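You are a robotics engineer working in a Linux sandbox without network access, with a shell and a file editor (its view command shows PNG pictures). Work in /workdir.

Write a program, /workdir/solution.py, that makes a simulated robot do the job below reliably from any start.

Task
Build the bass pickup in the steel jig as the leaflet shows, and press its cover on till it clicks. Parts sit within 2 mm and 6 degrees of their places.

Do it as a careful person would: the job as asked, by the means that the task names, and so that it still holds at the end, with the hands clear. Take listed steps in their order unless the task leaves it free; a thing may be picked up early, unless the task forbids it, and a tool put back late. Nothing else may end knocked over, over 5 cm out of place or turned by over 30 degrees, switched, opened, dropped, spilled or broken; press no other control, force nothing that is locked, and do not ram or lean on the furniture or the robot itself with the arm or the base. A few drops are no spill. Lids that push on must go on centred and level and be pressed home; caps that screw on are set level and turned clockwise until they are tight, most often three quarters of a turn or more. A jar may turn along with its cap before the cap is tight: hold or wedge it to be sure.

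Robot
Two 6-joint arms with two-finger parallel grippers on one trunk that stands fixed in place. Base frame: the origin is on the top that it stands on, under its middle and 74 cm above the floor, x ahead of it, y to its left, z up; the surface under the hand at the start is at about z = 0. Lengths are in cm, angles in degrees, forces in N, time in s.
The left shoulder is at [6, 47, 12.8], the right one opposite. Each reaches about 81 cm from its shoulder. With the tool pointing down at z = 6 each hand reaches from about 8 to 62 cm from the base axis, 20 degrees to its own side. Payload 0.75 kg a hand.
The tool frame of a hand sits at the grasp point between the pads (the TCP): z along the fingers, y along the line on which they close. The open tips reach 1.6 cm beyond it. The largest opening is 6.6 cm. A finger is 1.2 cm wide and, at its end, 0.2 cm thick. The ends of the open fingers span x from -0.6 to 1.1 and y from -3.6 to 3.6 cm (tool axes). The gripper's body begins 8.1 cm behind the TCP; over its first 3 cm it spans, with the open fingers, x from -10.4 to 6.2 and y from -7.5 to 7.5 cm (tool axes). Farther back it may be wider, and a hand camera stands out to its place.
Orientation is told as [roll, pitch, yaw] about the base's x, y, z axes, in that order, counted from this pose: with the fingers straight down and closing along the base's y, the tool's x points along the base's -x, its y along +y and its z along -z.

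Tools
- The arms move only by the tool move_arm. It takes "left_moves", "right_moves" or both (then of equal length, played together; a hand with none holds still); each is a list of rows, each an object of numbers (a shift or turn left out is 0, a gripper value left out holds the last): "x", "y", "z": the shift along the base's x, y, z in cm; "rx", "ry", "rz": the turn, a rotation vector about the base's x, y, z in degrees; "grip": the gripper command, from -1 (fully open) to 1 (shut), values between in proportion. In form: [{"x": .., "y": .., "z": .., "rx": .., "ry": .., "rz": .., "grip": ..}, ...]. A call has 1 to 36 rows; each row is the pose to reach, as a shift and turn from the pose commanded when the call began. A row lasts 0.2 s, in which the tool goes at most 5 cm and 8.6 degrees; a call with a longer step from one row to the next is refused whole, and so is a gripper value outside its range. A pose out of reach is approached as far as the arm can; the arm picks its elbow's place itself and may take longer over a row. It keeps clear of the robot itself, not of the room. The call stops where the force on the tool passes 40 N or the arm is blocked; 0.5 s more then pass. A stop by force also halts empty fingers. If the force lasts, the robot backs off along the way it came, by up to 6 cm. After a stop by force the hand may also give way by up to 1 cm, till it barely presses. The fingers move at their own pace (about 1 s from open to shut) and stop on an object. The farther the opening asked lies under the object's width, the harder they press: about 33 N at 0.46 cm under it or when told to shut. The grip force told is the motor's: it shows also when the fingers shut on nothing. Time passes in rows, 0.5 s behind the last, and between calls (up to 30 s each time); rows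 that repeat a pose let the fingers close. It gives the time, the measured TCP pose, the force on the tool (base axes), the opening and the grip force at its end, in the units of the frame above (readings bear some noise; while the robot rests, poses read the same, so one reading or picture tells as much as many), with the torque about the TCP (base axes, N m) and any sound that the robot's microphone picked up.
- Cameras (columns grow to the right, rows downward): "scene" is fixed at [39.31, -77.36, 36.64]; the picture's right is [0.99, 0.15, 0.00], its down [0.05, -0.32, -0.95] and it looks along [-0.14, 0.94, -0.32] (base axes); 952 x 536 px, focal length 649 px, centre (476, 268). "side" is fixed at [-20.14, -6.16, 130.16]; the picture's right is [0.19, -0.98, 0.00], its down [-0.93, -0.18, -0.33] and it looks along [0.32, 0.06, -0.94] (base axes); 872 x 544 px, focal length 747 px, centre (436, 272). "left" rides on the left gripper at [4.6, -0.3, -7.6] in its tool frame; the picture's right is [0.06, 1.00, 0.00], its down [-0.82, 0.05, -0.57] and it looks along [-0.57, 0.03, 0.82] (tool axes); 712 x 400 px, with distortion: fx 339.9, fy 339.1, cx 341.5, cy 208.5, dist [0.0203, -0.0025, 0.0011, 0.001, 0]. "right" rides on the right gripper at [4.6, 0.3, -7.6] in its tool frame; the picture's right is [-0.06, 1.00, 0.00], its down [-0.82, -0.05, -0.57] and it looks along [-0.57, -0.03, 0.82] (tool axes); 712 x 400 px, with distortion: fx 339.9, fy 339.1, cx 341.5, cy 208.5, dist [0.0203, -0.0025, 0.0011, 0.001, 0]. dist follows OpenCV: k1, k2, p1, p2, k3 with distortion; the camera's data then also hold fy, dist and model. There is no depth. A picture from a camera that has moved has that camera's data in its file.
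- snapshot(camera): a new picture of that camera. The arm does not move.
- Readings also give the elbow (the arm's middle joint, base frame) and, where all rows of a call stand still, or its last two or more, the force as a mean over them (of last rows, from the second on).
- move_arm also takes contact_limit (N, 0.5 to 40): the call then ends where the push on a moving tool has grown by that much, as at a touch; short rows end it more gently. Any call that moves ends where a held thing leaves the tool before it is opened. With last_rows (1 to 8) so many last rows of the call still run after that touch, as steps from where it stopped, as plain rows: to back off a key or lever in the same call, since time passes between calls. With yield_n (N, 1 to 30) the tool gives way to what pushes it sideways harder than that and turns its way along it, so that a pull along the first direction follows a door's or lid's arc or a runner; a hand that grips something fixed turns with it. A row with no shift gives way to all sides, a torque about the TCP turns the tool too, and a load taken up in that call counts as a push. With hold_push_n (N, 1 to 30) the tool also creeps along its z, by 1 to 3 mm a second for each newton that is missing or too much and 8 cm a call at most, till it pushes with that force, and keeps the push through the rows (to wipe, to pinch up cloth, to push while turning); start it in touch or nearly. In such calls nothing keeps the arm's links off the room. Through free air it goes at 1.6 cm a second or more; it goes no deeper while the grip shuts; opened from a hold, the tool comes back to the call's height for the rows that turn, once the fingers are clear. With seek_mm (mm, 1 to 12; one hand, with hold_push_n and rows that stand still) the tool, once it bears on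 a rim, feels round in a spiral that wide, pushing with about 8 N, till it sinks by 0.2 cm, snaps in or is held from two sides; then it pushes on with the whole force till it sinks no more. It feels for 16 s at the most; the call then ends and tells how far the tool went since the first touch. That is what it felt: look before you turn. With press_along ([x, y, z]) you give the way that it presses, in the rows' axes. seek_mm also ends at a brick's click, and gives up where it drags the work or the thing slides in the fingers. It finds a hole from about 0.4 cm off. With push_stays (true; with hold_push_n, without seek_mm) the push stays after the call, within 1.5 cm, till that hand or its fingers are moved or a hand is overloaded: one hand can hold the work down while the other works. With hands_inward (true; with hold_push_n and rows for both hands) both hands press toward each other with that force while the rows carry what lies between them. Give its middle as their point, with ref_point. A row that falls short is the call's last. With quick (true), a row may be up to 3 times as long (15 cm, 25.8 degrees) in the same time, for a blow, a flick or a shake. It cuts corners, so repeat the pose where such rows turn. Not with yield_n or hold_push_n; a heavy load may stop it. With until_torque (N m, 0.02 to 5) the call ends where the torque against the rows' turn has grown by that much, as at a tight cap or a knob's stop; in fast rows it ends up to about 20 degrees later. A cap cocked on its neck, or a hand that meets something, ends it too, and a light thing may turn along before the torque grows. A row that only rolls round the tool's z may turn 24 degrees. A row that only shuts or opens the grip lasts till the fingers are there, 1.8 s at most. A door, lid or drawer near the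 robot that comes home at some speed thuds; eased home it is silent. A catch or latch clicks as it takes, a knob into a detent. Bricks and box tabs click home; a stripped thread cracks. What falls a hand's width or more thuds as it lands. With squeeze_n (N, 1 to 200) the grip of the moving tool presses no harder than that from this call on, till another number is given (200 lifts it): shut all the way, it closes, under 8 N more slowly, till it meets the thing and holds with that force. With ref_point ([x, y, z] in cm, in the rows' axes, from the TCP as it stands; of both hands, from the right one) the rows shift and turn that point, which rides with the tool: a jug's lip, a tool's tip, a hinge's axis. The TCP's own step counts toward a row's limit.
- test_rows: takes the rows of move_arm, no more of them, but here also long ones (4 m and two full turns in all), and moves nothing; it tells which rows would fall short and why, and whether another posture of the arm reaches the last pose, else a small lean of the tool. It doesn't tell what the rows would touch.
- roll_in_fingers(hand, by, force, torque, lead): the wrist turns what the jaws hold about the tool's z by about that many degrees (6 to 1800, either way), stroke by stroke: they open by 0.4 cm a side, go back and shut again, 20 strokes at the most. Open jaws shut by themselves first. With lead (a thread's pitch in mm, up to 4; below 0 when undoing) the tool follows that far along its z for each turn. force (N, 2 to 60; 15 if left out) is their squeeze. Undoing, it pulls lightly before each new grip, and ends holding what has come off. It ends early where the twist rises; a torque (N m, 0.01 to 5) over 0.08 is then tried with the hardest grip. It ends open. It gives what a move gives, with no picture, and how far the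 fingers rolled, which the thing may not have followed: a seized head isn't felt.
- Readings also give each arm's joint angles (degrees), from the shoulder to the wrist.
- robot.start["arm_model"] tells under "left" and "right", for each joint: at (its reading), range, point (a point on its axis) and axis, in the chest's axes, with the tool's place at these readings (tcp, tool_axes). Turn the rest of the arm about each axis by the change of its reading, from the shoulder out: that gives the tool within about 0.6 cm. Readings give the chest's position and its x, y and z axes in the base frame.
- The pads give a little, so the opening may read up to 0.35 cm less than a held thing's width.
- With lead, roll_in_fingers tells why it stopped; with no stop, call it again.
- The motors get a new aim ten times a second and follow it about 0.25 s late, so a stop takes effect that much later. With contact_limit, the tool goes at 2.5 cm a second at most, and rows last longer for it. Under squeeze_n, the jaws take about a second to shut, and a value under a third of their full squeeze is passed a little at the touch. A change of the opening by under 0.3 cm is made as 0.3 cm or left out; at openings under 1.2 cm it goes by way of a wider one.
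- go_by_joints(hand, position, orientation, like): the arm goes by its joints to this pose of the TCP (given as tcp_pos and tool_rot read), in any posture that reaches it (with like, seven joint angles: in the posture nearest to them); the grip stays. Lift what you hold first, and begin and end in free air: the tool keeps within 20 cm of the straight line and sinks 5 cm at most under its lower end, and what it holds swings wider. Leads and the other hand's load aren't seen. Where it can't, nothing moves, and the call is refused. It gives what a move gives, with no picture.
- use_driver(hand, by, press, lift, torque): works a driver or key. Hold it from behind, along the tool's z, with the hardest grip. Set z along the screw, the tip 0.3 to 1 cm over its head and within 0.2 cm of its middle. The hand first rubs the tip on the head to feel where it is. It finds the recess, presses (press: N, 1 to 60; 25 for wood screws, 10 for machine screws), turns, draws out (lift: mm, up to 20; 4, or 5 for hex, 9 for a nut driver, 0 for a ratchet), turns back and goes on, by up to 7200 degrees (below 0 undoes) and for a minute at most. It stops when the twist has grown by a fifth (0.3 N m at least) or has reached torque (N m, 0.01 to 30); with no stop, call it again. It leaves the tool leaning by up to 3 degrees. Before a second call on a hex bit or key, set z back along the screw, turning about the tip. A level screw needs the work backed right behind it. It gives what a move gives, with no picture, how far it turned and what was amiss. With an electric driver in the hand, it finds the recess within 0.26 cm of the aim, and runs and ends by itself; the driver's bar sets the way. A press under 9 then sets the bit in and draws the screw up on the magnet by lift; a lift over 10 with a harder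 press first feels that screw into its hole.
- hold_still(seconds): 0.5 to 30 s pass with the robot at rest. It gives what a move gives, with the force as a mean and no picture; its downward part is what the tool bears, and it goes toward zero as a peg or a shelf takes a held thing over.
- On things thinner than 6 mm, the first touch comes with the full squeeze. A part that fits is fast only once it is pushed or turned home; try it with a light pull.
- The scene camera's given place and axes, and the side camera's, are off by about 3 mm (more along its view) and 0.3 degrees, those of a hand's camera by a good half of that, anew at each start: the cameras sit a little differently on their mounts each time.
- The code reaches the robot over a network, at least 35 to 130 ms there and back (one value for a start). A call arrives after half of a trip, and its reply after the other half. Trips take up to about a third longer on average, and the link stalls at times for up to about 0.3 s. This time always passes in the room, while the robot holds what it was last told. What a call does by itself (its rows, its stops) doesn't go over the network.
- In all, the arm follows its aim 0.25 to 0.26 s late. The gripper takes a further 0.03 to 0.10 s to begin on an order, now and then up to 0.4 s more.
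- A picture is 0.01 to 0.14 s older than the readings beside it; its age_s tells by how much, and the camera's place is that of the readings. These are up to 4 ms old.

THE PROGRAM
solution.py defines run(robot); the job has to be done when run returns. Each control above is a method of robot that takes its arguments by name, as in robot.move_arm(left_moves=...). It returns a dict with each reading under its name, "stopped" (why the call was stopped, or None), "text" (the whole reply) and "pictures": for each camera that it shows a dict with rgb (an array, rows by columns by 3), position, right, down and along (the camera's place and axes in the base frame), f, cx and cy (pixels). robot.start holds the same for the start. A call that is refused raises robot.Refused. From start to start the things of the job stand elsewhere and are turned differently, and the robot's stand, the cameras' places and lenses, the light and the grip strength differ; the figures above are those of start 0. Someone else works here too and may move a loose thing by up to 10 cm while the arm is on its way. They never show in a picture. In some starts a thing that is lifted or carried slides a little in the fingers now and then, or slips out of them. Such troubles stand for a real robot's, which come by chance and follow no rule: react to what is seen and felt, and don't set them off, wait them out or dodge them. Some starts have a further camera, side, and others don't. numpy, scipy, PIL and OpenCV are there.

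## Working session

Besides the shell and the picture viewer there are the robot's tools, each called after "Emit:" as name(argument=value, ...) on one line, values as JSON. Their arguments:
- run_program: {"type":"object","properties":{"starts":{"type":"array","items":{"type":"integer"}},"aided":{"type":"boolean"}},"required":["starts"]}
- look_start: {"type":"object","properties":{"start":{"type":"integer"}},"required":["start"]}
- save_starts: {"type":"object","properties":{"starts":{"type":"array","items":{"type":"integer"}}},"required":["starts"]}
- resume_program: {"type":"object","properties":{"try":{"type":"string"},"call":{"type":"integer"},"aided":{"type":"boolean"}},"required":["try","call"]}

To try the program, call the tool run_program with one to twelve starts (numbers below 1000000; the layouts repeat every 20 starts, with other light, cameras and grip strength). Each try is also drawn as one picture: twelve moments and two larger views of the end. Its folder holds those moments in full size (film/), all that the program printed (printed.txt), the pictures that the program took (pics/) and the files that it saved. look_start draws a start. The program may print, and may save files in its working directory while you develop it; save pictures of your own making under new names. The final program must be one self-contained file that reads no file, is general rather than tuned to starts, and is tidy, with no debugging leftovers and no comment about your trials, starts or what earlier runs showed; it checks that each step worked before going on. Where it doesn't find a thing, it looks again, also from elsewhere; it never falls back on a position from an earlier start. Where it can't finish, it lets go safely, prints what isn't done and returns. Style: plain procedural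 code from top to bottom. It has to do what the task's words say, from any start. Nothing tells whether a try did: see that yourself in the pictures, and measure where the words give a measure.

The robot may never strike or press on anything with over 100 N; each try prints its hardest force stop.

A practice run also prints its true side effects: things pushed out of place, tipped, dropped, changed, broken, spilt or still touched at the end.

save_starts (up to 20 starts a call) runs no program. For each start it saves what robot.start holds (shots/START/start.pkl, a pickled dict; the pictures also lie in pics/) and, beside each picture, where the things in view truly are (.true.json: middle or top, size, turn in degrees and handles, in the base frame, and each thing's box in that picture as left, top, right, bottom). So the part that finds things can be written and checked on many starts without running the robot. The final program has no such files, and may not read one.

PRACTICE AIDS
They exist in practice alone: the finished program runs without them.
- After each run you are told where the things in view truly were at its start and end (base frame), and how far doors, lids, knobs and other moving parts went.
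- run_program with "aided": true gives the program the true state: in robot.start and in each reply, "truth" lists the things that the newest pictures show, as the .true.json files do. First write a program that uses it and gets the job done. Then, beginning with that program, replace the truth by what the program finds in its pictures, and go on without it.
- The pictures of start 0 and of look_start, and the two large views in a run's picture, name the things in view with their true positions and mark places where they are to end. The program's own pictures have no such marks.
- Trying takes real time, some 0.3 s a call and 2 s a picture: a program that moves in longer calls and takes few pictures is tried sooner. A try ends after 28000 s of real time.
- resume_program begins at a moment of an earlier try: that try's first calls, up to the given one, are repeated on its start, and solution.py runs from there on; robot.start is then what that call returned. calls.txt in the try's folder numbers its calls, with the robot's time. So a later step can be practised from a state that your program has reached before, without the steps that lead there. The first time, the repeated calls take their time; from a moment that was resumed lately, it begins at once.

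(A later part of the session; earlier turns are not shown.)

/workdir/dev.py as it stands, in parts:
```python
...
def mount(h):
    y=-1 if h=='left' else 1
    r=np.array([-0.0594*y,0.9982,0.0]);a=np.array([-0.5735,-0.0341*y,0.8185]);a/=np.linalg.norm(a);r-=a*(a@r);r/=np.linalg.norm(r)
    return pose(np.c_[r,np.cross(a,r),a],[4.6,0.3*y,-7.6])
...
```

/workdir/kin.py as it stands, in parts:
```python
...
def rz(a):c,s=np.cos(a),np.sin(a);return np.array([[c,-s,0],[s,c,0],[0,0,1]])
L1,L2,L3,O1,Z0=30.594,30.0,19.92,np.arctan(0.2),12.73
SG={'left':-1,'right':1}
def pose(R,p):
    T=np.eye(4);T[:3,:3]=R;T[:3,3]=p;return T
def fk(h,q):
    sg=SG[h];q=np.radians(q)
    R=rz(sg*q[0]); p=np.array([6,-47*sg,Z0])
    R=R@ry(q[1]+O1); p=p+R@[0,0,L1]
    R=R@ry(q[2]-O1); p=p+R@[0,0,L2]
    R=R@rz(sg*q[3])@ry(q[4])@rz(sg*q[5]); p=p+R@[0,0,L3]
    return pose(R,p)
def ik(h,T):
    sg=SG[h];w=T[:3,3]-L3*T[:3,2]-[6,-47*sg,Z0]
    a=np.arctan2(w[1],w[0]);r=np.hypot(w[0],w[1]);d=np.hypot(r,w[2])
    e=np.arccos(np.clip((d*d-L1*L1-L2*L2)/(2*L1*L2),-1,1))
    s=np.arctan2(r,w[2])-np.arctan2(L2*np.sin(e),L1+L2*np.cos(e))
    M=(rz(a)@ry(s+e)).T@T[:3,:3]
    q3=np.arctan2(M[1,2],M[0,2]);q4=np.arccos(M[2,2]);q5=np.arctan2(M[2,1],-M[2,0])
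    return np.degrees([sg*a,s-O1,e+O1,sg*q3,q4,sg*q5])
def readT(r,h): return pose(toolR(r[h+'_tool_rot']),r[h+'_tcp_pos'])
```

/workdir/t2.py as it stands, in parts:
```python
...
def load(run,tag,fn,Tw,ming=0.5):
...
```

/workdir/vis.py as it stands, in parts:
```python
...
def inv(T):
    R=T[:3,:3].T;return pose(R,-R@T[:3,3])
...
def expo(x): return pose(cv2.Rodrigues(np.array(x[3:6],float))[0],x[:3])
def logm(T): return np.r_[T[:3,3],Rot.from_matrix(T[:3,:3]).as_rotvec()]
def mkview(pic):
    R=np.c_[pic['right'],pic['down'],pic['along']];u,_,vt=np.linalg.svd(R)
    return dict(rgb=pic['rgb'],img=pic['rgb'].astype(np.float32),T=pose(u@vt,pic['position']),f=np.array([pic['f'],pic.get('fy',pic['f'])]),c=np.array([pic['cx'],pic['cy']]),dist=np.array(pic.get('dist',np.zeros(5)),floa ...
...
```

```bash
cd /workdir; cat kin.py dev.py vis.py models.py
```

```text
import numpy as np
from scipy.spatial.transform import Rotation as Rot
R0=np.diag([-1.,1,-1])
def toolR(rpy): return Rot.from_euler('xyz',rpy,degrees=True).as_matrix()@R0
def rx(a):c,s=np.cos(a),np.sin(a);return np.array([[1,0,0],[0,c,-s],[0,s,c]])
def ry(a):c,s=np.cos(a),np.sin(a);return np.array([[c,0,s],[0,1,0],[-s,0,c]])
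def rz(a):c,s=np.cos(a),np.sin(a);return np.array([[c,-s,0],[s,c,0],[0,0,1]])
L1,L2,L3,O1,Z0=30.594,30.0,19.92,np.arctan(0.2),12.73
SG={'left':-1,'right':1}
def pose(R,p):
    T=np.eye(4);T[:3,:3]=R;T[:3,3]=p;return T
def fk(h,q):
    sg=SG[h];q=np.radians(q)
    R=rz(sg*q[0]); p=np.array([6,-47*sg,Z0])
    R=R@ry(q[1]+O1); p=p+R@[0,0,L1]
    R=R@ry(q[2]-O1); p=p+R@[0,0,L2]
    R=R@rz(sg*q[3])@ry(q[4])@rz(sg*q[5]); p=p+R@[0,0,L3]
    return pose(R,p)
def ik(h,T):
    sg=SG[h];w=T[:3,3]-L3*T[:3,2]-[6,-47*sg,Z0]
    a=np.arctan2(w[1],w[0]);r=np.hypot(w[0],w[1]);d=np.hypot(r,w[2])
    e=np.arccos(np.clip((d*d-L1*L1-L2*L2)/(2*L1*L2),-1,1))
    s=np.arctan2(r,w[2])-np.arctan2(L2*np.sin(e),L1+L2*np.cos(e))
    M=(rz(a)@ry(s+e)).T@T[:3,:3]
    q3=np.arctan2(M[1,2],M[0,2]);q4=np.arccos(M[2,2]);q5=np.arctan2(M[2,1],-M[2,0])
    return np.degrees([sg*a,s-O1,e+O1,sg*q3,q4,sg*q5])
def readT(r,h): return pose(toolR(r[h+'_tool_rot']),r[h+'_tcp_pos'])
from kin import *
import pickle,time
S={}
def init(robot):
    S['r']=robot;s=robot.start;S['last']=s;S['log']=[];S['moves']=[]
    S['cmd']={h:readT(s,h) for h in SG}
    S['mount']={}
    for h,y in (('left',-1),('right',1)):
        S['mount'][h]=mount(h)
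def mount(h):
    y=-1 if h=='left' else 1
    r=np.array([-0.0594*y,0.9982,0.0]);a=np.array([-0.5735,-0.0341*y,0.8185]);a/=np.linalg.norm(a);r-=a*(a@r);r/=np.linalg.norm(r)
    return pose(np.c_[r,np.cross(a,r),a],[4.6,0.3*y,-7.6])
def rows_to(T0,Ts,grip=None):
    rows=[]
    for T in Ts:
        r=dict(zip(('x','y','z','rx','ry','rz'),map(float,list(T[:3,3]-T0[:3,3])+list(Rot.from_matrix(T[:3,:3]@T0[:3,:3].T).as_rotvec(degrees=True)))))
        if grip is not None:r['grip']=grip
        rows.append(r)
    return rows
def play(h,Ts,grip=None,**kw):
    while Ts:
        n=1
        while n<min(36,len(Ts)) and np.degrees(Rot.from_matrix(Ts[n][:3,:3]@S['cmd'][h][:3,:3].T).magnitude())<110: n+=1
        r=S['r'].move_arm(**{h+'_moves':rows_to(S['cmd'][h],Ts[:n],grip)},**kw)
        S['cmd'][h]=Ts[n-1];S['last']=r;Ts=Ts[n:]
        S['moves'].append((h,S['cmd'][h],{k:v for k,v in r.items() if k not in('pictures','truth')}))
        if r['stopped']: print('STOPPED',r['stopped'],r['text'][:300])
    return r
def goj(h,T,grip=None,hold=1,**kw):
    q0=ik(h,S['cmd'][h]);q1=ik(h,T);n=1
    while True:
        Ts=[fk(h,q0+(q1-q0)*i/n) for i in range(n+1)]
        if all(np.linalg.norm(a[:3,3]-b[:3,3])<4 and np.degrees(Rot.from_matrix(a[:3,:3]@b[:3,:3].T).magnitude())<7.2 for a,b in zip(Ts,Ts[1:])):break
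        n+=1
    return play(h,Ts[1:]+[T]*hold,grip,**kw)
def go(h,T,grip=None,hold=1,step=3,**kw):
    T0=S['cmd'][h];d=T[:3,3]-T0[:3,3];rv=Rot.from_matrix(T[:3,:3]@T0[:3,:3].T).as_rotvec()
    n=int(max(1,np.ceil(np.linalg.norm(d)/step),np.ceil(np.degrees(np.linalg.norm(rv))/8)))
    Ts=[pose(Rot.from_rotvec(rv*i/n).as_matrix()@T0[:3,:3],T0[:3,3]+d*i/n) for i in range(1,n+1)]
    return play(h,Ts+[T]*hold,grip,**kw)
def P(p,yaw=0,pitch=0,roll=0): return pose(rz(np.radians(yaw))@ry(np.radians(pitch))@rx(np.radians(roll))@R0,p)
def snap(c,tag=''):
    r=S['r'].snapshot(camera=c)
    S['log'].append(dict(tag=tag,cam=c,pic=r['pictures'][c],read={k:v for k,v in S['last'].items() if k not in('pictures','truth')},truth=r.get('truth'),cmd={h:S['cmd'][h].copy() for h in SG}))
    return r['pictures'][c]
def save(): pickle.dump((S['log'],S['moves']),open('log.pkl','wb'))
def lookat(h,c,dist,yaw,pitch,roll=0,row=120):
    T=P([0,0,0],yaw,pitch,roll);C=T@S['mount'][h]
    d=C[:3,:3]@np.array([0,(row-208)/340,1]);d/=np.linalg.norm(d)
    T[:3,3]=np.array(c)-d*dist-C[:3,3]
    return T
def ok(h,T):
    q=ik(h,T)
    return abs(q[5])<170 and abs(q[3])<120 and 15<q[4]<123 and q[1]<68 and 20<q[2]<170
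import numpy as np,cv2
from kin import *
def inv(T):
    R=T[:3,:3].T;return pose(R,-R@T[:3,3])
def tf(T,P): return np.asarray(P)@T[:3,:3].T+T[:3,3]
def expo(x): return pose(cv2.Rodrigues(np.array(x[3:6],float))[0],x[:3])
def logm(T): return np.r_[T[:3,3],Rot.from_matrix(T[:3,:3]).as_rotvec()]
def mkview(pic):
    R=np.c_[pic['right'],pic['down'],pic['along']];u,_,vt=np.linalg.svd(R)
    return dict(rgb=pic['rgb'],img=pic['rgb'].astype(np.float32),T=pose(u@vt,pic['position']),f=np.array([pic['f'],pic.get('fy',pic['f'])]),c=np.array([pic['cx'],pic['cy']]),dist=np.array(pic.get('dist',np.zeros(5)),float),free=None)
def project(v,Pc):
    x=Pc[...,0]/Pc[...,2];y=Pc[...,1]/Pc[...,2];k1,k2,p1,p2,k3=v['dist'];r=np.minimum(x*x+y*y,4)
    s=1+r*(k1+r*(k2+r*k3))
    return np.stack([x*s+2*p1*x*y+p2*(r+2*x*x),y*s+p1*(r+2*y*y)+2*p2*x*y],-1)*v['f']+v['c']
def line(a,b,n,kind=0):
    a=np.array(a,float);b=np.array(b,float);t=(np.arange(n)+0.5)/n
    return np.c_[a+(b-a)*t[:,None],np.tile((b-a)/np.linalg.norm(b-a),(n,1)),np.full(n,kind)]
def rect(u,v,w,hu,hv,nu,nv,cut=0.15,kind=0):
    return np.vstack([line([u-hu+cut,v-hv,w],[u+hu-cut,v-hv,w],nu,kind),line([u+hu,v-hv+cut,w],[u+hu,v+hv-cut,w],nv,kind),line([u+hu-cut,v+hv,w],[u-hu+cut,v+hv,w],nu,kind),line([u-hu,v+hv-cut,w],[u-hu,v-hv+cut,w],nv,kind)])
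def ring(u,v,w,r,n,kind=0):
    a=np.arange(n)*2*np.pi/n
    return np.c_[u+r*np.cos(a),v+r*np.sin(a),np.full(n,w),-np.sin(a),np.cos(a),np.zeros(n),np.full(n,kind)]
def hidden(boxes,P,eye,eps=0.03):
    d=eye-P;d=np.where(np.abs(d)<1e-9,1e-9,d)
    B=np.array(boxes,float);lo=B[:,None,:3]+eps;hi=B[:,None,3:]-eps
    a=(lo-P)/d;b=(hi-P)/d
    t0=np.minimum(a,b).max(2);t1=np.maximum(a,b).min(2)
    return ((t1>np.maximum(t0,0))&(t0<1)).any(0)
def box(u,v,hu,hv,w0,w1): return [u-hu,v-hv,w0,u+hu,v+hv,w1]
def measure(v,M,Tco,R,floor=0.02):
    E=M['edges'];eye=inv(Tco)[:3,3]
    Pc=tf(Tco,E[:,:3]);px=project(v,Pc);t=project(v,tf(Tco,E[:,:3]+0.01*E[:,3:6]))-px
    t/=np.linalg.norm(t,axis=1,keepdims=True)+1e-12;n=np.c_[t[:,1],-t[:,0]]
    H,W=v['img'].shape[:2]
    ok=(Pc[:,2]>1)&(px[:,0]>3)&(px[:,0]<W-4)&(px[:,1]>3)&(px[:,1]<H-4)&~hidden(M['boxes'],E[:,:3],eye)
    if v['free'] is not None:
        ok[ok]=v['free'][px[ok,1].astype(int),px[ok,0].astype(int)]>0
    i=np.nonzero(ok)[0]
    if len(i)==0: return i,px[i],n[i],np.zeros(0),np.zeros(0)
    s=np.arange(-R-2,R+2.01,0.5)
    prof=0
    for o in (-1.5,0,1.5):
        X=(px[i]+o*t[i])[:,None]+s[None,:,None]*n[i][:,None]
        prof=prof+cv2.remap(v['img'],X.astype(np.float32),None,cv2.INTER_CUBIC,borderMode=cv2.BORDER_REPLICATE)/3
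    d=prof[:,3:]-prof[:,:-3];sm=(s[3:]+s[:-3])/2
    g=np.linalg.norm(d,axis=2)/(prof.mean((1,2))[:,None]+30)
    pol=E[i,6][:,None];g=np.where(pol*d.sum(2)<0,0,g)
    pk=(g[:,1:-1]>=g[:,:-2])&(g[:,1:-1]>g[:,2:])&(g[:,1:-1]>floor)
    sc=pk*np.sqrt(g[:,1:-1])*np.exp(-0.5*(sm[1:-1]/(0.6*R))**2)
    k=sc.argmax(1)+1;j=np.arange(len(i));a,b,c=g[j,k-1],g[j,k],g[j,k+1]
    off=sm[k]+0.25*(a-c)/np.minimum(a-2*b+c,-1e-9)
    return i,px[i],n[i],off,np.where(sc.max(1)>0,b,0)
def jac(v,Tco,P,n):
    Pc=tf(Tco,P);a=n*v['f']/Pc[:,2:3]
    g=np.c_[a,-(a*Pc[:,:2]).sum(1)/Pc[:,2]]@Tco[:3,:3]
    return np.c_[g,np.cross(P,g)]
def fit(v,M,Tco,sig=(1,1,1,.1,.1,.1),Rs=(10,8,6,4,3,3,2,2,2)):
    T0=Tco;Wp=np.diag(1/np.array(sig,float)**2)
    for R in Rs:
        i,px,n,off,g=measure(v,M,Tco,R)
        J=jac(v,Tco,M['edges'][i,:3],n);w0=np.minimum(g/0.15,1);e=logm(inv(T0)@Tco);x=np.zeros(6)
        for c in (R*0.5,R*0.3,max(R*0.2,0.5)):
            w=w0/(1+((off-J@x)/c)**2)**2
            A=(J*w[:,None]).T@J+Wp;x=np.linalg.solve(A,J.T@(w*off)-Wp@e)
        Tco=Tco@expo(x)
    r=off-J@x
    return Tco,dict(n=len(i),good=np.mean((g>0.04)&(abs(r)<1)) if len(i) else 0,rms=np.sqrt((w*r*r).sum()/(w.sum()+1e-9)),cov=np.linalg.inv(A))
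def draw(v,M,Tco,scale=2,pad=20,im=None):
    i,px,n,off,g=measure(v,M,Tco,2)
    if im is None: im=cv2.resize(v['rgb'][:,:,::-1],None,fx=scale,fy=scale,interpolation=cv2.INTER_CUBIC)
    for p,o,gg in zip(px,off,g):
        cv2.circle(im,tuple(np.round(((p+0.5)*scale-0.5)*16).astype(int)),14,(0,255,0) if gg>0.04 and abs(o)<1 else (255,0,255),-1,cv2.LINE_AA,4)
    if pad is None or len(px)==0: return im
    lo=np.maximum(px.min(0)-pad,0).astype(int)*scale;hi=(px.max(0)+pad).astype(int)*scale
    return im[lo[1]:hi[1],lo[0]:hi[0]]
def channels(v,blur=1.5):
    if 'ch' not in v:
        im=cv2.GaussianBlur(v['img'],(0,0),1.0);m=cv2.GaussianBlur(im.mean(2),(0,0),3)+30
        gx=cv2.Sobel(im,-1,1,0)/8;gy=cv2.Sobel(im,-1,0,1)/8
        a,b,c=(gx*gx).sum(2),(gx*gy).sum(2),(gy*gy).sum(2)
        mag=np.sqrt(a+c)/m;ang=0.5*np.arctan2(2*b,a-c)
        s=np.clip((mag-0.012)/0.05,0,1)
        if v['free'] is not None: s=s*(v['free']>0)
        v['ch']=np.array([cv2.GaussianBlur(cv2.dilate((s*np.cos(ang-k*np.pi/8)**8).astype(np.float32),np.ones((3,3))),(0,0),blur) for k in range(8)])
    return v['ch']
def search(v,M,Tcos,rad,top=5,step=2):
    ch=channels(v);H,W=ch.shape[1:];out=[]
    g=np.arange(-rad,rad+1,step);dx,dy=[a.ravel() for a in np.meshgrid(g,g)]
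    for Tco in Tcos:
        E=M['edges'];E=E[~hidden(M['boxes'],E[:,:3],inv(Tco)[:3,3])]
        px=project(v,tf(Tco,E[:,:3]));t=project(v,tf(Tco,E[:,:3]+0.01*E[:,3:6]))-px
        k=np.round(np.arctan2(-t[:,0],t[:,1])/(np.pi/8)).astype(int)%8
        X=np.round(px[:,:1]).astype(int)+dx;Y=np.round(px[:,1:]).astype(int)+dy
        sc=(ch[k[:,None],np.clip(Y,0,H-1),np.clip(X,0,W-1)]*((X>=0)&(X<W)&(Y>=0)&(Y<H))).mean(0).reshape(len(g),-1).astype(np.float32)
        pk=np.nonzero((sc==cv2.dilate(sc,np.ones((5,5)))).ravel())[0]
        for j in pk[np.argsort(-sc.ravel()[pk])[:top]]:
            a=Tco[:3,3]/Tco[2,3];b=a+[dx[j]/v['f'][0],dy[j]/v['f'][1],0]
            r=np.cross(a,b)/np.linalg.norm(a)/np.linalg.norm(b)
            out.append((sc.ravel()[j],expo(np.r_[0,0,0,r])@Tco))
    out.sort(key=lambda o:-o[0])
    return out[:top]
def locate(v,M,Tco,rad=40,sig=(1,1,1,.1,.1,.1)):
    Ts=[]
    for a in (-0.06,0,0.06):
        for s in (0.95,1,1.05):
            T=Tco@expo([0,0,0,0,0,a]);T[:3,3]*=s;Ts.append(T)
    res=[fit(v,M,T,sig) for s,T in search(v,M,Ts,rad)]
    return max(res,key=lambda r:r[1]['good']*r[1]['n'])
def freemask(ims):
    med=np.percentile(np.array(ims).astype(np.float32).max(3),85,axis=0)
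    m=(med<62).astype(np.uint8);m[:115]=0
    return 1-cv2.dilate(m,np.ones((9,9)))
from vis import *
def jig(pu=4.72,pv=2.42,ou=7.2,ov=4.5):
    E=[rect(0,0,2,ou,ov,24,16,0.4,0),rect(0,0,2,pu,pv,20,12,0.2,1)]
    return dict(edges=np.vstack(E),boxes=[box(0,0,7.2,4.5,0,1.7)])
def plate(bu=3.45,bh=1.1,dh=0.7,pv=1.15,hu=3.15,hv=0.73,pinu=4.0,pinv=1.15,pinr=0.09):
    E=[rect(s*(4.6+bu)/2,0,bh,(4.6-bu)/2,2.3,2,12,0.25) for s in (-1,1)]
    E+=[line([-3.3,s*2.3,dh],[3.3,s*2.3,dh],14) for s in (-1,1)]+[rect(0,0,0,4.6,2.3,14,8,0.3)]
    E+=[rect(0,s*pv,dh,hu,hv,14,4,0.15,1) for s in (-1,1)]
    E+=[ring(a*pinu,s*pinv,1.8,pinr,4) for s in (-1,1) for a in (-1,1)]
    return dict(edges=np.vstack(E),boxes=[box(0,0,4.6,2.3,0,dh)]+[box(s*(4.6+bu)/2,0,(4.6-bu)/2,2.3,0,bh) for s in (-1,1)])
def coil(pitch=1.78,hr=0.5,pinu=4.0,pinr=0.19,hw=1.22,hv=1.1):
    E=[rect(0,0,1.3,4.5,hv,18,4,0.55),rect(0,0,0,4.5,1.1,10,3,0.55)]+[ring((k-1.5)*pitch,0,hw,hr,14,1) for k in range(4)]+[ring(s*pinu,0,1.3,pinr,8,1) for s in (-1,1)]
    return dict(edges=np.vstack(E),boxes=[box(0,0,4.5,1.1,0,1.1)])
def cover(pitch=1.78,hr=0.55,pv=1.15,hu=4.85,hv=2.55):
    E=[rect(0,0,2.3,hu,hv,18,10,0.35),rect(0,0,0,4.85,2.55,14,8,0.35)]+[ring((k-1.5)*pitch,s*pv,2.3,hr,12,1) for k in range(4) for s in (-1,1)]
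    return dict(edges=np.vstack(E),boxes=[box(0,0,4.85,2.55,0,2.3)])
def bar():
    return dict(edges=np.vstack([rect(0,0,0.8,3,0.6,16,4,0.1),rect(0,0,0,3,0.6,12,3,0.1)]),boxes=[box(0,0,3,0.6,0,0.8)])
```

View /workdir/start0/pics/000_scene.png

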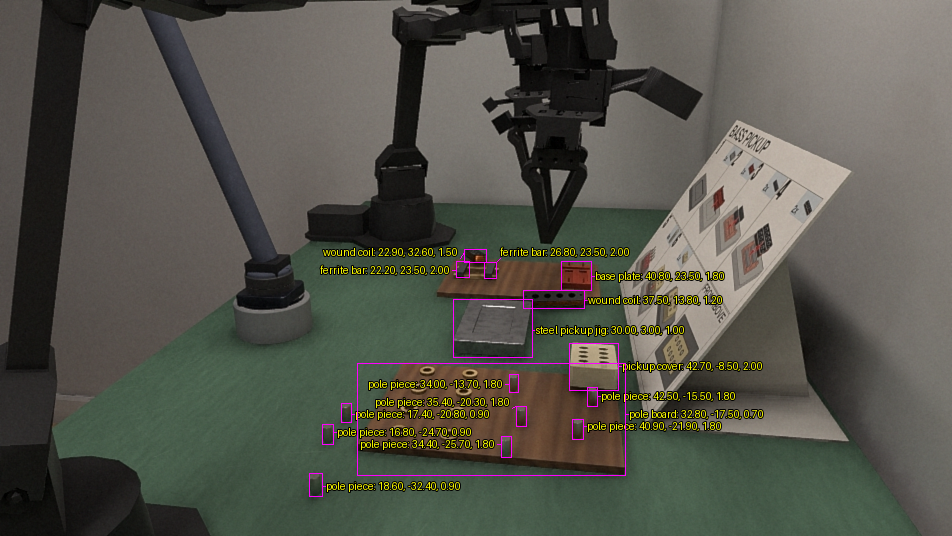

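```bash
cd /workdir; cat t1.py t2.py solution.py mont.py plot.py; ls runs/* | head -80; ls tmp
```

```text
import pickle,time
from models import *
from mont import mont
np.set_printoptions(suppress=True,precision=2,linewidth=200)
out={};ims=[]
for run,J in (('007_start15',[25,8,0]),('005_start16',[15,3,0])):
    L,_=pickle.load(open(f'runs/{run}/log.pkl','rb'))
    Tj=pose(rz(np.pi/2),J)
    for h in SG:
        free=freemask([l['pic']['rgb'] for l in L if l['cam']==h])
        for k,l in enumerate(L):
            if l['tag']!='jig' or l['cam']!=h: continue
            v=mkview(l['pic']);v['free']=free;t=time.time()
            T,q=locate(v,jig(),inv(v['T'])@Tj)
            Tc=Tj@inv(T);Tt=readT(l['read'],h);Ttrue=Tc@inv(v['T'])@Tt
            if q['good']>0.8 and q['n']>70:
                out.setdefault((run,h),[]).append((k,T,q))
                if run[2]=='7': print(h,ik(h,Tt).round(),q['n'],'%.2f %.2f'%(q['good'],q['rms']),Ttrue[:3,3]-Tt[:3,3],Rot.from_matrix(Ttrue[:3,:3]@Tt[:3,:3].T).as_rotvec(degrees=True),ik(h,Ttrue)-ik(h,Tt))
            if k%5==0: ims.append(draw(v,jig(),T,1,None))
pickle.dump(out,open('tmp/jigfits.pkl','wb'));print({k:len(v) for k,v in out.items()})
mont(ims[:9],3,'tmp/a.png',0.8)
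import pickle,time,inspect,sys
from models import *
from mont import mont
np.set_printoptions(suppress=True,precision=2,linewidth=200)
def geofit(fn,views,names,prior=0.1):
    p={k:v.default for k,v in inspect.signature(fn).parameters.items()}
    Ts=[T for v,T in views]
    for R in (5,4,4,3,3,2,2,2):
        M=fn(**p);dE=[(fn(**{**p,k:p[k]+1e-3})['edges'][:,:3]-M['edges'][:,:3])/1e-3 for k in names]
        nP=len(names);rows=[]
        for k,(v,_) in enumerate(views):
            i,px,n,off,g=measure(v,M,Ts[k],R);J=jac(v,Ts[k],M['edges'][i,:3],n)
            A=np.zeros((len(i),nP+6*len(views)));A[:,nP+6*k:nP+6*k+6]=J
            for a in range(nP): A[:,a]=(J[:,:3]*dE[a][i]).sum(1)
            rows.append((A,off,np.minimum(g/0.15,1)))
        A=np.vstack([r[0] for r in rows]);b=np.concatenate([r[1] for r in rows]);w0=np.concatenate([r[2] for r in rows]);x=np.zeros(A.shape[1])
        for c in (R*.6,R*.4,R*.3):
            w=w0/(1+((b-A@x)/c)**2)**2;H=(A*w[:,None]).T@A+np.eye(A.shape[1])*4;x=np.linalg.solve(H,A.T@(w*b))
        for a,k in enumerate(names): p[k]+=x[a]
        Ts=[T@expo(x[nP+6*k:nP+6*k+6]) for k,T in enumerate(Ts)]
    print(fn.__name__,len(views),{k:round(float(p[k]),3) for k in names},'rms',np.sqrt((w*(b-A@x)**2).sum()/w.sum()).round(2))
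    return fn(**p),Ts
def load(run,tag,fn,Tw,ming=0.5):
    L,_=pickle.load(open(f'runs/{run}/log.pkl','rb'));out=[]
    for h in SG:
        ls=[l for l in L if l['cam']==h]
        if not ls: continue
        free=freemask([l['pic']['rgb'] for l in ls])
        for l in ls:
            if l['tag']!=tag: continue
            v=mkview(l['pic']);v['free']=free;v['l']=l
            T,q=locate(v,fn(),inv(v['T'])@Tw)
            if q['good']>ming and q['n']>60: out.append((v,T))
    return out
if __name__=='__main__':
    Z=rz(np.pi/2);ims=[]
    for fn,views,names in ((jig,load('007_start15','jig',jig,pose(Z,[25,8,0])),['pu','pv','ov']),
      (plate,load('006_start16','plate',plate,pose(Z,[25.8,23.5,.9]),0.3),['bu','bh','dh','pv','hu','hv','pinu','pinv']),
      (coil,load('007_start15','coil',coil,pose(Z,[30,28.5,.9]),0.3),['pitch','hr','pinu','pinr','hw','hv']),
      (cover,load('007_start15','cover',cover,pose(Z,[33,-12.5,.9]),0.3),['pitch','hr','pv','hv'])):
        M,Ts=geofit(fn,views,names)
        for k in (1,3): ims.append(draw(views[k][0],M,Ts[k],3)[:560,:620])
    mont(ims[2:],3,'tmp/a.png')
import sys,re;sys.path.insert(0,'/workdir')
from dev import *
def run(robot):
    init(robot)
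    np.set_printoptions(suppress=True,precision=1,linewidth=200)
    goj('right',P([25,-25,12]));goj('left',P([25,25,12]))
    def test(h,qs):
        r=robot.test_rows(**{h+'_moves':rows_to(S['cmd'][h],[fk(h,q) for q in qs])})
        t=r.get(h+' hand would fall short')
        return None if t is None else t[:90]
    for h in ('left','right'):
        for q in ([70,-5,130,0,55,70],[70,30,80,0,70,70],[70,45,45,0,90,70],[70,-20,120,0,80,70],[70,10,120,-40,60,70]):
            qs=[np.array(q)+[4+0.2*i,0,0,0,0,0] for i in range(30)]
            print(h,q,test(h,[np.array(q)]+qs))
    h='left'
    qs=[np.array([40-8*i,0,100,0,80,40-8*i]) for i in range(24)]
    print('neg',test(h,qs))
    for q0 in (80,90,100,120):
        T=fk(h,[q0,-15,125,0,70,q0])
        try:
            r=robot.go_by_joints(hand=h,position=list(T[:3,3]),orientation=[0,0,0]);print(q0,r['left_joint angles'])
        except robot.Refused as e: print(q0,'refused',e)
import sys,cv2,numpy as np
def mont(files,cols,out,scale=1.0,labels=None):
    ims=[cv2.imread(f) if isinstance(f,str) else f for f in files]
    ims=[cv2.resize(i,None,fx=scale,fy=scale,interpolation=cv2.INTER_AREA if scale<1 else cv2.INTER_CUBIC) for i in ims]
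    h=max(i.shape[0] for i in ims);w=max(i.shape[1] for i in ims)
    rows=(len(ims)+cols-1)//cols
    M=np.zeros((rows*h,cols*w,3),np.uint8)
    for k,i in enumerate(ims):
        r,c=divmod(k,cols);M[r*h:r*h+i.shape[0],c*w:c*w+i.shape[1]]=i
        if labels: cv2.putText(M,str(labels[k]),(c*w+4,r*h+16),cv2.FONT_HERSHEY_SIMPLEX,0.5,(0,255,255),1,cv2.LINE_AA)
    cv2.imwrite(out,M)
if __name__=='__main__':
    mont(sys.argv[4:],int(sys.argv[2]),sys.argv[1],float(sys.argv[3]),[f.split('/')[-1] for f in sys.argv[4:]])
import cv2,numpy as np
COL=[(200,0,0),(0,0,220),(0,150,0),(0,150,200),(180,0,180),(0,0,0)]
def plot(series,W=900,H=200,title='',x=None,dots=False):
    im=np.full((H,W,3),255,np.uint8)
    series=[np.array(s,float) for s in series]
    lo=min(np.nanmin(s) for s in series);hi=max(np.nanmax(s) for s in series)+1e-9
    for v in np.linspace(lo,hi,5):
        y=int(H-10-(v-lo)/(hi-lo)*(H-25));cv2.line(im,(45,y),(W,y),(225,225,225),1);cv2.putText(im,'%.2f'%v,(0,y+4),0,0.35,(0,0,0),1,cv2.LINE_AA)
    for k,s in enumerate(series):
        xs=np.arange(len(s)) if x is None else np.array(x,float)
        X=50+(xs-xs.min())/(np.ptp(xs)+1e-9)*(W-60)
        P=np.c_[X,H-10-(s-lo)/(hi-lo)*(H-25)]
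        P=P[np.isfinite(P).all(1)].astype(np.int32)
        if not dots: cv2.polylines(im,[P],False,COL[k%6],1,cv2.LINE_AA)
        for p in P: cv2.circle(im,tuple(p),1+dots,COL[k%6],-1)
    cv2.putText(im,title+('' if x is None else '  x:%.2f..%.2f'%(min(x),max(x))),(55,12),0,0.45,(0,0,0),1,cv2.LINE_AA)
    return im
runs/002_start0:
calls.txt
film
film.png
log.pkl
pics
printed.txt
solution.py

runs/003_start19:
pics

runs/004_start0:
calls.txt
film
film.png
log.pkl
pics
printed.txt
solution.py

runs/005_start15:
calls.txt
film
film.png
pics
printed.txt
solution.py

runs/005_start16:
calls.txt
film
film.png
log.pkl
pics
printed.txt
solution.py

runs/006_start15:
calls.txt
film
film.png
pics
printed.txt
solution.py

runs/006_start16:
calls.txt
film
film.png
log.pkl
pics
printed.txt
solution.py

runs/007_start15:
calls.txt
film
film.png
log.pkl
pics
printed.txt
solution.py

runs/008_start16:
calls.txt
film
film.png
pics
printed.txt
solution.py

runs/009_start6:
calls.txt
film
film.png
pics
printed.txt
solution.py
a.png
b.png
jigfits.pkl
```

```bash
cd /workdir; sed -i 's/n=np.c_\[t\[:,1\],-t\[:,0\]\]/n=np.c_[-t[:,1],t[:,0]]/' vis.py; time python3 t2.py
```

```text
jig 31 {'pu': 4.743, 'pv': 2.447, 'ov': 4.481} rms 0.18
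plate 6 {'bu': 3.419, 'bh': 0.975, 'dh': 0.341, 'pv': 1.175, 'hu': 3.089, 'hv': 0.732, 'pinu': 4.052, 'pinv': 1.175} rms 0.15
coil 11 {'pitch': 1.796, 'hr': 0.571, 'pinu': 4.054, 'pinr': 0.184, 'hw': 1.35, 'hv': 1.107} rms 0.19
cover 11 {'pitch': 1.804, 'hr': 0.534, 'pv': 1.154, 'hv': 2.556} rms 0.17
real	0m16.449s
user	0m16.447s
sys	0m0.856s
```

View /workdir/tmp/a.png

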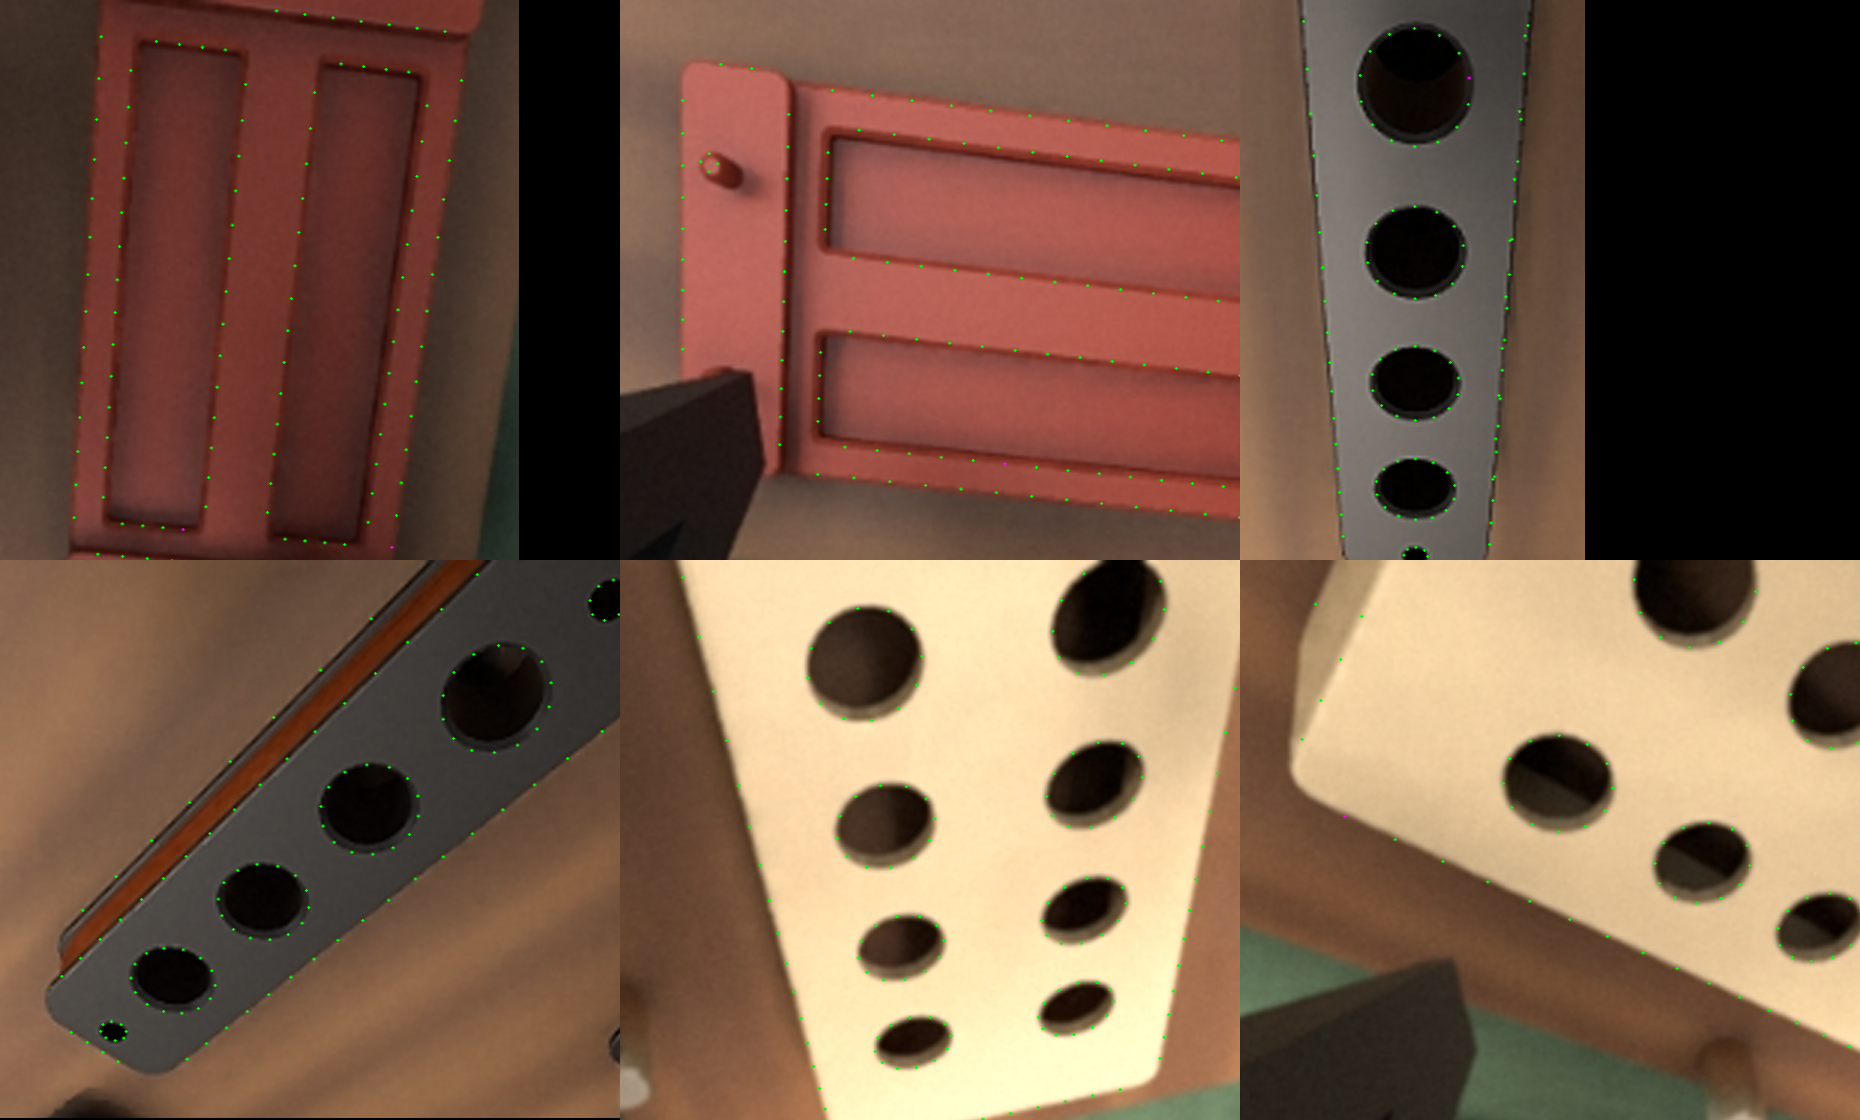

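```bash
cd /workdir
sed -i 's/pu=4.72,pv=2.42/pu=4.745,pv=2.447/; s/bu=3.45,bh=1.1,dh=0.7,pv=1.15,hu=3.15,hv=0.73,pinu=4.0,pinv=1.15/bu=3.42,bh=1.0,dh=0.36,pv=1.175,hu=3.09,hv=0.73,pinu=4.05,pinv=1.175/; s/pitch=1.78,hr=0.5,pinu=4.0,pinr=0.19,hw=1.22,hv=1.1/pitch=1.8,hr=0.57,pinu=4.05,pinr=0.185,hw=1.3,hv=1.1/; s/pitch=1.78,hr=0.55,pv=1.15/pitch=1.8,hr=0.535,pv=1.16/' models.py; time python3 t1.py
```

```text
left [70. 12. 90. -0. 78. 70.] 134 0.99 0.18 [-0.13 -0.74  0.06] [-1.34 -2.09 -3.05] [ 1.22 -0.1   0.07 -1.55 -1.95 -1.46]
left [57. 24. 83. 16. 84. 54.] 126 0.94 0.18 [ 0.08 -0.45 -0.16] [-2.   -1.59 -2.44] [ 0.49 -0.37  0.57 -0.5  -2.15 -2.5 ]
left [ 68.  38.  55.   1. 108.  66.] 131 0.96 0.18 [-0.05 -0.67 -0.09] [-1.41 -0.61 -2.58] [ 0.68  0.29 -0.72 -0.77 -1.09 -2.01]
left [ 56.   3. 110.  22.  58.  47.] 133 1.00 0.17 [-0.01 -0.55 -0.01] [-0.98 -3.44 -2.39] [ 1.47 -0.34  0.35 -1.9  -2.57 -1.08]
left [65. 11. 98.  1. 70. 20.] 124 0.99 0.15 [-0.13 -0.8  -0.03] [-1.57 -2.46 -3.12] [ 1.4  -0.27  0.49 -1.68 -2.66 -1.15]
left [ 62.  27.  63.   6. 108.  18.] 144 1.00 0.18 [-0.11 -0.79 -0.21] [-1.6  -1.49 -2.49] [ 1.07  0.09 -0.2  -1.09 -1.84 -1.68]
left [ 61.   9.  96.   1.  77. -29.] 128 1.00 0.13 [-0.16 -0.95  0.12] [-0.81 -2.06 -3.01] [ 1.6   0.26 -0.61 -1.5  -1.33 -1.03]
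left [ 62.  13.  97.   1.  70. -28.] 122 1.00 0.18 [-0.13 -0.97  0.13] [-0.76 -1.84 -3.13] [ 1.39  0.43 -0.87 -1.35 -1.07 -1.29]
left [ 63.  17.  97.   1.  66. -27.] 104 1.00 0.19 [-0.14 -0.75  0.04] [-1.93 -1.71 -3.24] [ 0.92 -0.45  0.61 -0.68 -2.64 -2.06]
left [ 59.   3.  94.   1.  85. -31.] 144 0.99 0.18 [-0.13 -0.85  0.18] [-0.85 -2.15 -2.89] [ 1.62  0.04 -0.44 -1.47 -1.41 -1.1 ]
left [ 68.  34.  61.  -8. 108. -22.] 128 1.00 0.21 [-0.18 -0.91 -0.18] [-1.12 -0.62 -2.89] [ 1.05  0.58 -0.97 -0.87 -1.15 -1.75]
left [ 55.   1. 114.  11.  55. -41.] 128 1.00 0.16 [-0.07 -0.82  0.26] [-0.63 -2.63 -2.9 ] [ 1.6   0.02 -0.48 -1.71 -1.44 -0.85]
left [ 77.  12.  97. -19.  76. -10.] 126 0.97 0.17 [-0.38 -1.14  0.1 ] [-0.77 -1.05 -3.46] [ 1.37  0.53 -0.8  -1.14 -1.25 -1.39]
left [ 53.  29.  71.  13. 100. -35.] 128 1.00 0.22 [-0.   -0.78 -0.28] [-1.3  -1.31 -2.62] [ 0.99  0.5  -0.75 -0.86 -1.22 -1.88]
left [70. 12. 92. -1. 75. 70.] 134 0.96 0.17 [-0.11 -0.73  0.07] [-1.43 -2.02 -3.07] [ 1.13 -0.15  0.14 -1.45 -2.04 -1.53]
left [ 69.  19.  88.  -2.  73. 114.] 123 0.96 0.22 [-0.11 -0.65  0.19] [-0.87 -1.27 -3.15] [ 0.81  0.06 -0.44 -0.9  -0.97 -2.04]
left [ 67.  25.  71.  -3.  85. 157.] 144 0.92 0.17 [-0.23 -0.43  0.18] [-1.66 -1.59 -3.04] [ 0.8  -1.08  1.4  -0.87 -2.57 -2.  ]
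left [ 66.  25.  83.  -3.  75. 157.] 126 0.91 0.20 [-0.29 -0.55  0.03] [-1.44 -1.67 -3.3 ] [ 1.06 -0.69  1.03 -1.14 -2.42 -1.75]
left [ 66.  24.  89.  -3.  70. 157.] 113 0.86 0.16 [-0.29 -0.6  -0.04] [-1.09 -1.87 -3.34] [ 1.26 -0.37  0.69 -1.51 -2.14 -1.37]
left [ 59.   4. 108.  13.  49. 142.] 144 0.99 0.23 [-0.15 -0.35  0.2 ] [-1.34 -2.62 -2.73] [ 0.78 -0.73  0.96 -0.57 -2.39 -2.4 ]
left [ 55.  22.  80.  15.  79. 141.] 128 0.91 0.20 [-0.05 -0.32 -0.06] [-1.75 -1.9  -2.31] [ 0.53 -0.79  1.25 -0.48 -2.45 -2.38]
left [70. 12. 92. -1. 75. 71.] 134 0.95 0.18 [-0.12 -0.77  0.05] [-1.42 -2.04 -3.1 ] [ 1.18 -0.1   0.09 -1.49 -2.05 -1.49]
right [66. 27. 74. 18. 65. 62.] 133 1.00 0.22 [0.07 0.15 0.49] [ 0.88  3.33 -6.67] [-0.6  -0.77  0.87  2.07 -1.27  5.71]
right [72. 44. 45.  1. 91. 28.] 129 0.91 0.19 [-0.05  0.28  0.27] [ 1.78  2.53 -6.01] [-0.9  -0.45  0.38  2.91 -1.02  5.12]
right [ 69.  41.  47.   1.  94. -20.] 143 0.92 0.16 [-0.1   0.51  0.22] [ 1.56  1.96 -5.87] [-0.64  0.37 -1.03  2.52 -0.3   5.33]
right [ 70.  44.  46.   1.  90. -20.] 126 0.92 0.16 [-0.07  0.44  0.19] [ 1.6   2.21 -6.02] [-0.74  0.15 -0.58  2.67 -0.51  5.26]
right [ 70.  49.  43.   1.  89. -20.] 119 0.92 0.16 [-0.08  0.4   0.14] [ 1.71  1.96 -6.05] [-0.65 -0.22  0.21  2.46 -1.13  5.28]
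right [ 68.  35.  47.   1. 100. -21.] 144 1.00 0.17 [-0.12  0.59  0.28] [ 1.58  1.92 -5.57] [-0.6   0.65 -1.63  2.53  0.01  5.36]
right [ 66.  26.  79.   8.  64. -26.] 144 0.92 0.15 [0.05 0.37 0.41] [ 1.82  2.81 -6.76] [-0.62 -0.39  0.22  2.27 -1.13  5.57]
right [ 77.  41.  49. -12.  90. -18.] 127 0.91 0.15 [-0.26  0.44  0.02] [ 2.44  2.15 -5.69] [-0.58  0.27 -0.84  2.64 -0.34  5.27]
right [ 69.  33.  64.  -1.  66. 159.] 118 1.00 0.16 [-0.35 -0.09  0.21] [ 3.04  3.46 -5.98] [-0.56 -1.7   2.83  2.72 -2.73  5.32]
{('007_start15', 'left'): 22, ('007_start15', 'right'): 9, ('005_start16', 'left'): 18, ('005_start16', 'right'): 14}
real	0m15.845s
user	0m15.599s
sys	0m0.431s
```

```bash
cd /workdir; cat > t3.py <<'E'
import pickle
from models import *
from dev import mount
from scipy.optimize import least_squares
np.set_printoptions(suppress=True,precision=2,linewidth=200)
F=pickle.load(open('tmp/jigfits.pkl','rb'))
def grav(h,q):
    q=np.radians(q);a=q[1]+O1;b=q[1]+q[2]
    T=fk(h,np.degrees(q));u=np.array([np.cos(SG[h]*q[0]),np.sin(SG[h]*q[0]),0]);t=T[:3,2]@u
    e=30*np.sin(b)*1.0+9*t;return (30.6*np.sin(a)*1.5+e)/50,e/30
for run,J in (('007_start15',[25,8,0]),('005_start16',[15,3,0])):
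    L,M=pickle.load(open(f'runs/{run}/log.pkl','rb'))
    for h in SG:
        fs=F[run,h];Tj=pose(rz(np.pi/2),J)
        D=[]
        for k,T,q in fs:
            l=L[k];v=mkview(l['pic']);Tt=readT(l['read'],h)
            Tt=v['T']@inv(mount(h))
            qq=ik(h,Tt);err=ik(h,l['cmd'][h])-qq
            D.append((qq,T,np.linalg.cholesky(np.linalg.inv(q['cov']+np.diag([.002]*3+[.0005]*3)**2)).T,err))
        for name,use in (('off+mount',[0,0,0]),('+flex',[1,0,0]),('+flex+jig',[1,1,0]),('+flex+jig+play',[1,1,1])):
            def res(x,full=False):
                r=[];o=[]
                for q,T,W,err in D:
                    g=grav(h,q);dq=x[:6]+use[0]*np.array([0,x[12]*g[0],x[13]*g[1],0,0,0])+use[2]*x[20:26]*np.tanh(err/0.2)
                    C=fk(h,q+dq)@mount(h)@expo(np.r_[x[6:9],np.radians(x[9:12])])
                    e=logm(inv(T)@inv(C)@Tj@expo(use[1]*np.r_[x[14:17],np.radians(x[17:20])]))
                    r.append(W@e);o.append(e)
                if full: return np.array(o)
                return np.r_[np.concatenate(r),x/np.r_[[3]*6,[.2]*3,[.2]*3,1,1,.1,.1,.05,.1,.1,.5,[.3]*6]]
            s=least_squares(res,np.zeros(26));o=res(s.x,True)
            print(run,h,name,'pos rms mm',10*o[:,:3].std(0),'rot',np.degrees(o[:,3:].std(0)),'cost %.0f'%s.cost)
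            print('     dq',s.x[:6],'mount',s.x[6:12],'flex',s.x[12:14],'jig',s.x[14:20],'play',s.x[20:])
E
python3 t3.py
```

```text
007_start15 left off+mount pos rms mm [0.39 0.31 0.52] rot [0.49 0.4  0.09] cost 382
     dq [ 1.12  0.03 -0.11 -1.12 -1.59 -1.68] mount [ 0.11  0.13  0.08 -0.12 -0.31 -0.22] flex [0. 0.] jig [0. 0. 0. 0. 0. 0.] play [0. 0. 0. 0. 0. 0.]
007_start15 left +flex pos rms mm [0.33 0.26 0.54] rot [0.47 0.4  0.09] cost 257
     dq [ 1.15 -0.23  0.54 -1.15 -1.58 -1.65] mount [ 0.1   0.17  0.02 -0.11 -0.3  -0.21] flex [ 0.36 -0.72] jig [0. 0. 0. 0. 0. 0.] play [0. 0. 0. 0. 0. 0.]
007_start15 left +flex+jig pos rms mm [0.28 0.19 0.5 ] rot [0.31 0.37 0.09] cost 168
     dq [ 1.13  0.44 -0.37 -1.23 -1.63 -2.58] mount [ 0.04  0.1   0.12 -0.14  0.01  0.01] flex [-0.17 -0.19] jig [-0.23 -0.17 -0.   -0.04 -0.03 -0.97] play [0. 0. 0. 0. 0. 0.]
007_start15 left +flex+jig+play pos rms mm [0.29 0.2  0.5 ] rot [0.32 0.36 0.09] cost 162
     dq [ 1.14  0.42 -0.42 -1.24 -1.64 -2.58] mount [ 0.05  0.1   0.12 -0.12 -0.02 -0.  ] flex [-0.16 -0.13] jig [-0.23 -0.17 -0.   -0.04 -0.03 -0.99] play [ 0.01 -0.   -0.   -0.    0.01  0.04]
007_start15 right off+mount pos rms mm [0.09 0.18 0.34] rot [0.36 0.63 0.08] cost 60
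     dq [-0.75  0.76 -0.55  2.96 -0.56  5.18] mount [-0.05  0.23 -0.5  -0.71 -0.2  -0.11] flex [0. 0.] jig [0. 0. 0. 0. 0. 0.] play [0. 0. 0. 0. 0. 0.]
007_start15 right +flex pos rms mm [0.12 0.16 0.39] rot [0.28 0.47 0.07] cost 43
     dq [-0.73 -0.34 -0.62  2.92 -0.89  5.19] mount [-0.06  0.28 -0.45 -0.44 -0.15 -0.07] flex [0.62 0.48] jig [0. 0. 0. 0. 0. 0.] play [0. 0. 0. 0. 0. 0.]
007_start15 right +flex+jig pos rms mm [0.1  0.13 0.37] rot [0.19 0.35 0.06] cost 32
     dq [-0.69  0.02 -1.2   2.83 -1.19  4.98] mount [-0.1   0.3  -0.32 -0.2  -0.09 -0.03] flex [0.35 0.95] jig [ 0.22 -0.08 -0.03  0.09 -0.12  0.24] play [0. 0. 0. 0. 0. 0.]
007_start15 right +flex+jig+play pos rms mm [0.1  0.14 0.34] rot [0.18 0.3  0.07] cost 27
     dq [-0.67  0.02 -0.39  2.77 -1.33  4.8 ] mount [-0.11  0.33 -0.33 -0.15 -0.04  0.01] flex [0.29 0.32] jig [ 0.22 -0.09 -0.03  0.07 -0.1   0.44] play [0.02 0.   0.02 0.09 0.05 0.06]
005_start16 left off+mount pos rms mm [0.39 0.27 0.62] rot [0.51 0.38 0.11] cost 115
     dq [ 1.05 -0.1  -0.21 -1.61 -0.96  4.65] mount [-0.08  0.01 -0.38 -0.28 -0.17 -0.14] flex [0. 0.] jig [0. 0. 0. 0. 0. 0.] play [0. 0. 0. 0. 0. 0.]
005_start16 left +flex pos rms mm [0.41 0.26 0.62] rot [0.52 0.38 0.1 ] cost 109
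     dq [ 1.05  0.08  0.   -1.61 -0.93  4.66] mount [-0.09  0.01 -0.38 -0.28 -0.14 -0.12] flex [-0.19 -0.26] jig [0. 0. 0. 0. 0. 0.] play [0. 0. 0. 0. 0. 0.]
005_start16 left +flex+jig pos rms mm [0.32 0.28 0.65] rot [0.51 0.39 0.12] cost 57
     dq [ 1.03 -0.07 -0.06 -1.71 -1.05  4.25] mount [-0.05  0.01 -0.34 -0.21 -0.17 -0.13] flex [-0.11 -0.08] jig [ 0.05 -0.02 -0.05 -0.1   0.14 -0.6 ] play [0. 0. 0. 0. 0. 0.]
005_start16 left +flex+jig+play pos rms mm [0.34 0.27 0.65] rot [0.51 0.39 0.12] cost 56
     dq [ 1.02 -0.06 -0.06 -1.71 -1.06  4.19] mount [-0.06  0.01 -0.34 -0.2  -0.16 -0.13] flex [-0.13 -0.08] jig [ 0.04 -0.03 -0.05 -0.1   0.15 -0.61] play [ 0.01 -0.    0.   -0.01 -0.    0.04]
005_start16 right off+mount pos rms mm [0.42 0.57 1.09] rot [0.88 0.35 0.14] cost 156
     dq [-1.44 -0.08 -0.13  3.9   0.95  2.63] mount [ 0.05  0.03 -0.22 -0.03 -0.09 -0.06] flex [0. 0.] jig [0. 0. 0. 0. 0. 0.] play [0. 0. 0. 0. 0. 0.]
005_start16 right +flex pos rms mm [0.31 0.46 0.71] rot [0.82 0.36 0.12] cost 48
     dq [-1.43 -0.8   1.06  3.93  0.68  2.6 ] mount [-0.01  0.08 -0.21  0.05  0.01  0.02] flex [ 0.59 -0.89] jig [0. 0. 0. 0. 0. 0.] play [0. 0. 0. 0. 0. 0.]
005_start16 right +flex+jig pos rms mm [0.28 0.41 0.71] rot [0.82 0.37 0.12] cost 36
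     dq [-1.37 -0.41  0.45  3.98  0.59  2.94] mount [-0.01  0.06 -0.12  0.08  0.06  0.06] flex [ 0.3  -0.49] jig [ 0.22 -0.02 -0.02 -0.02 -0.02 -0.31] play [0. 0. 0. 0. 0. 0.]
005_start16 right +flex+jig+play pos rms mm [0.29 0.41 0.73] rot [0.82 0.36 0.12] cost 36
     dq [-1.35 -0.37  0.4   3.99  0.62  2.95] mount [-0.01  0.06 -0.13  0.06  0.07  0.07] flex [ 0.3  -0.48] jig [ 0.23 -0.02 -0.02 -0.01 -0.02 -0.34] play [-0.01 -0.   -0.    0.   -0.    0.04]
```

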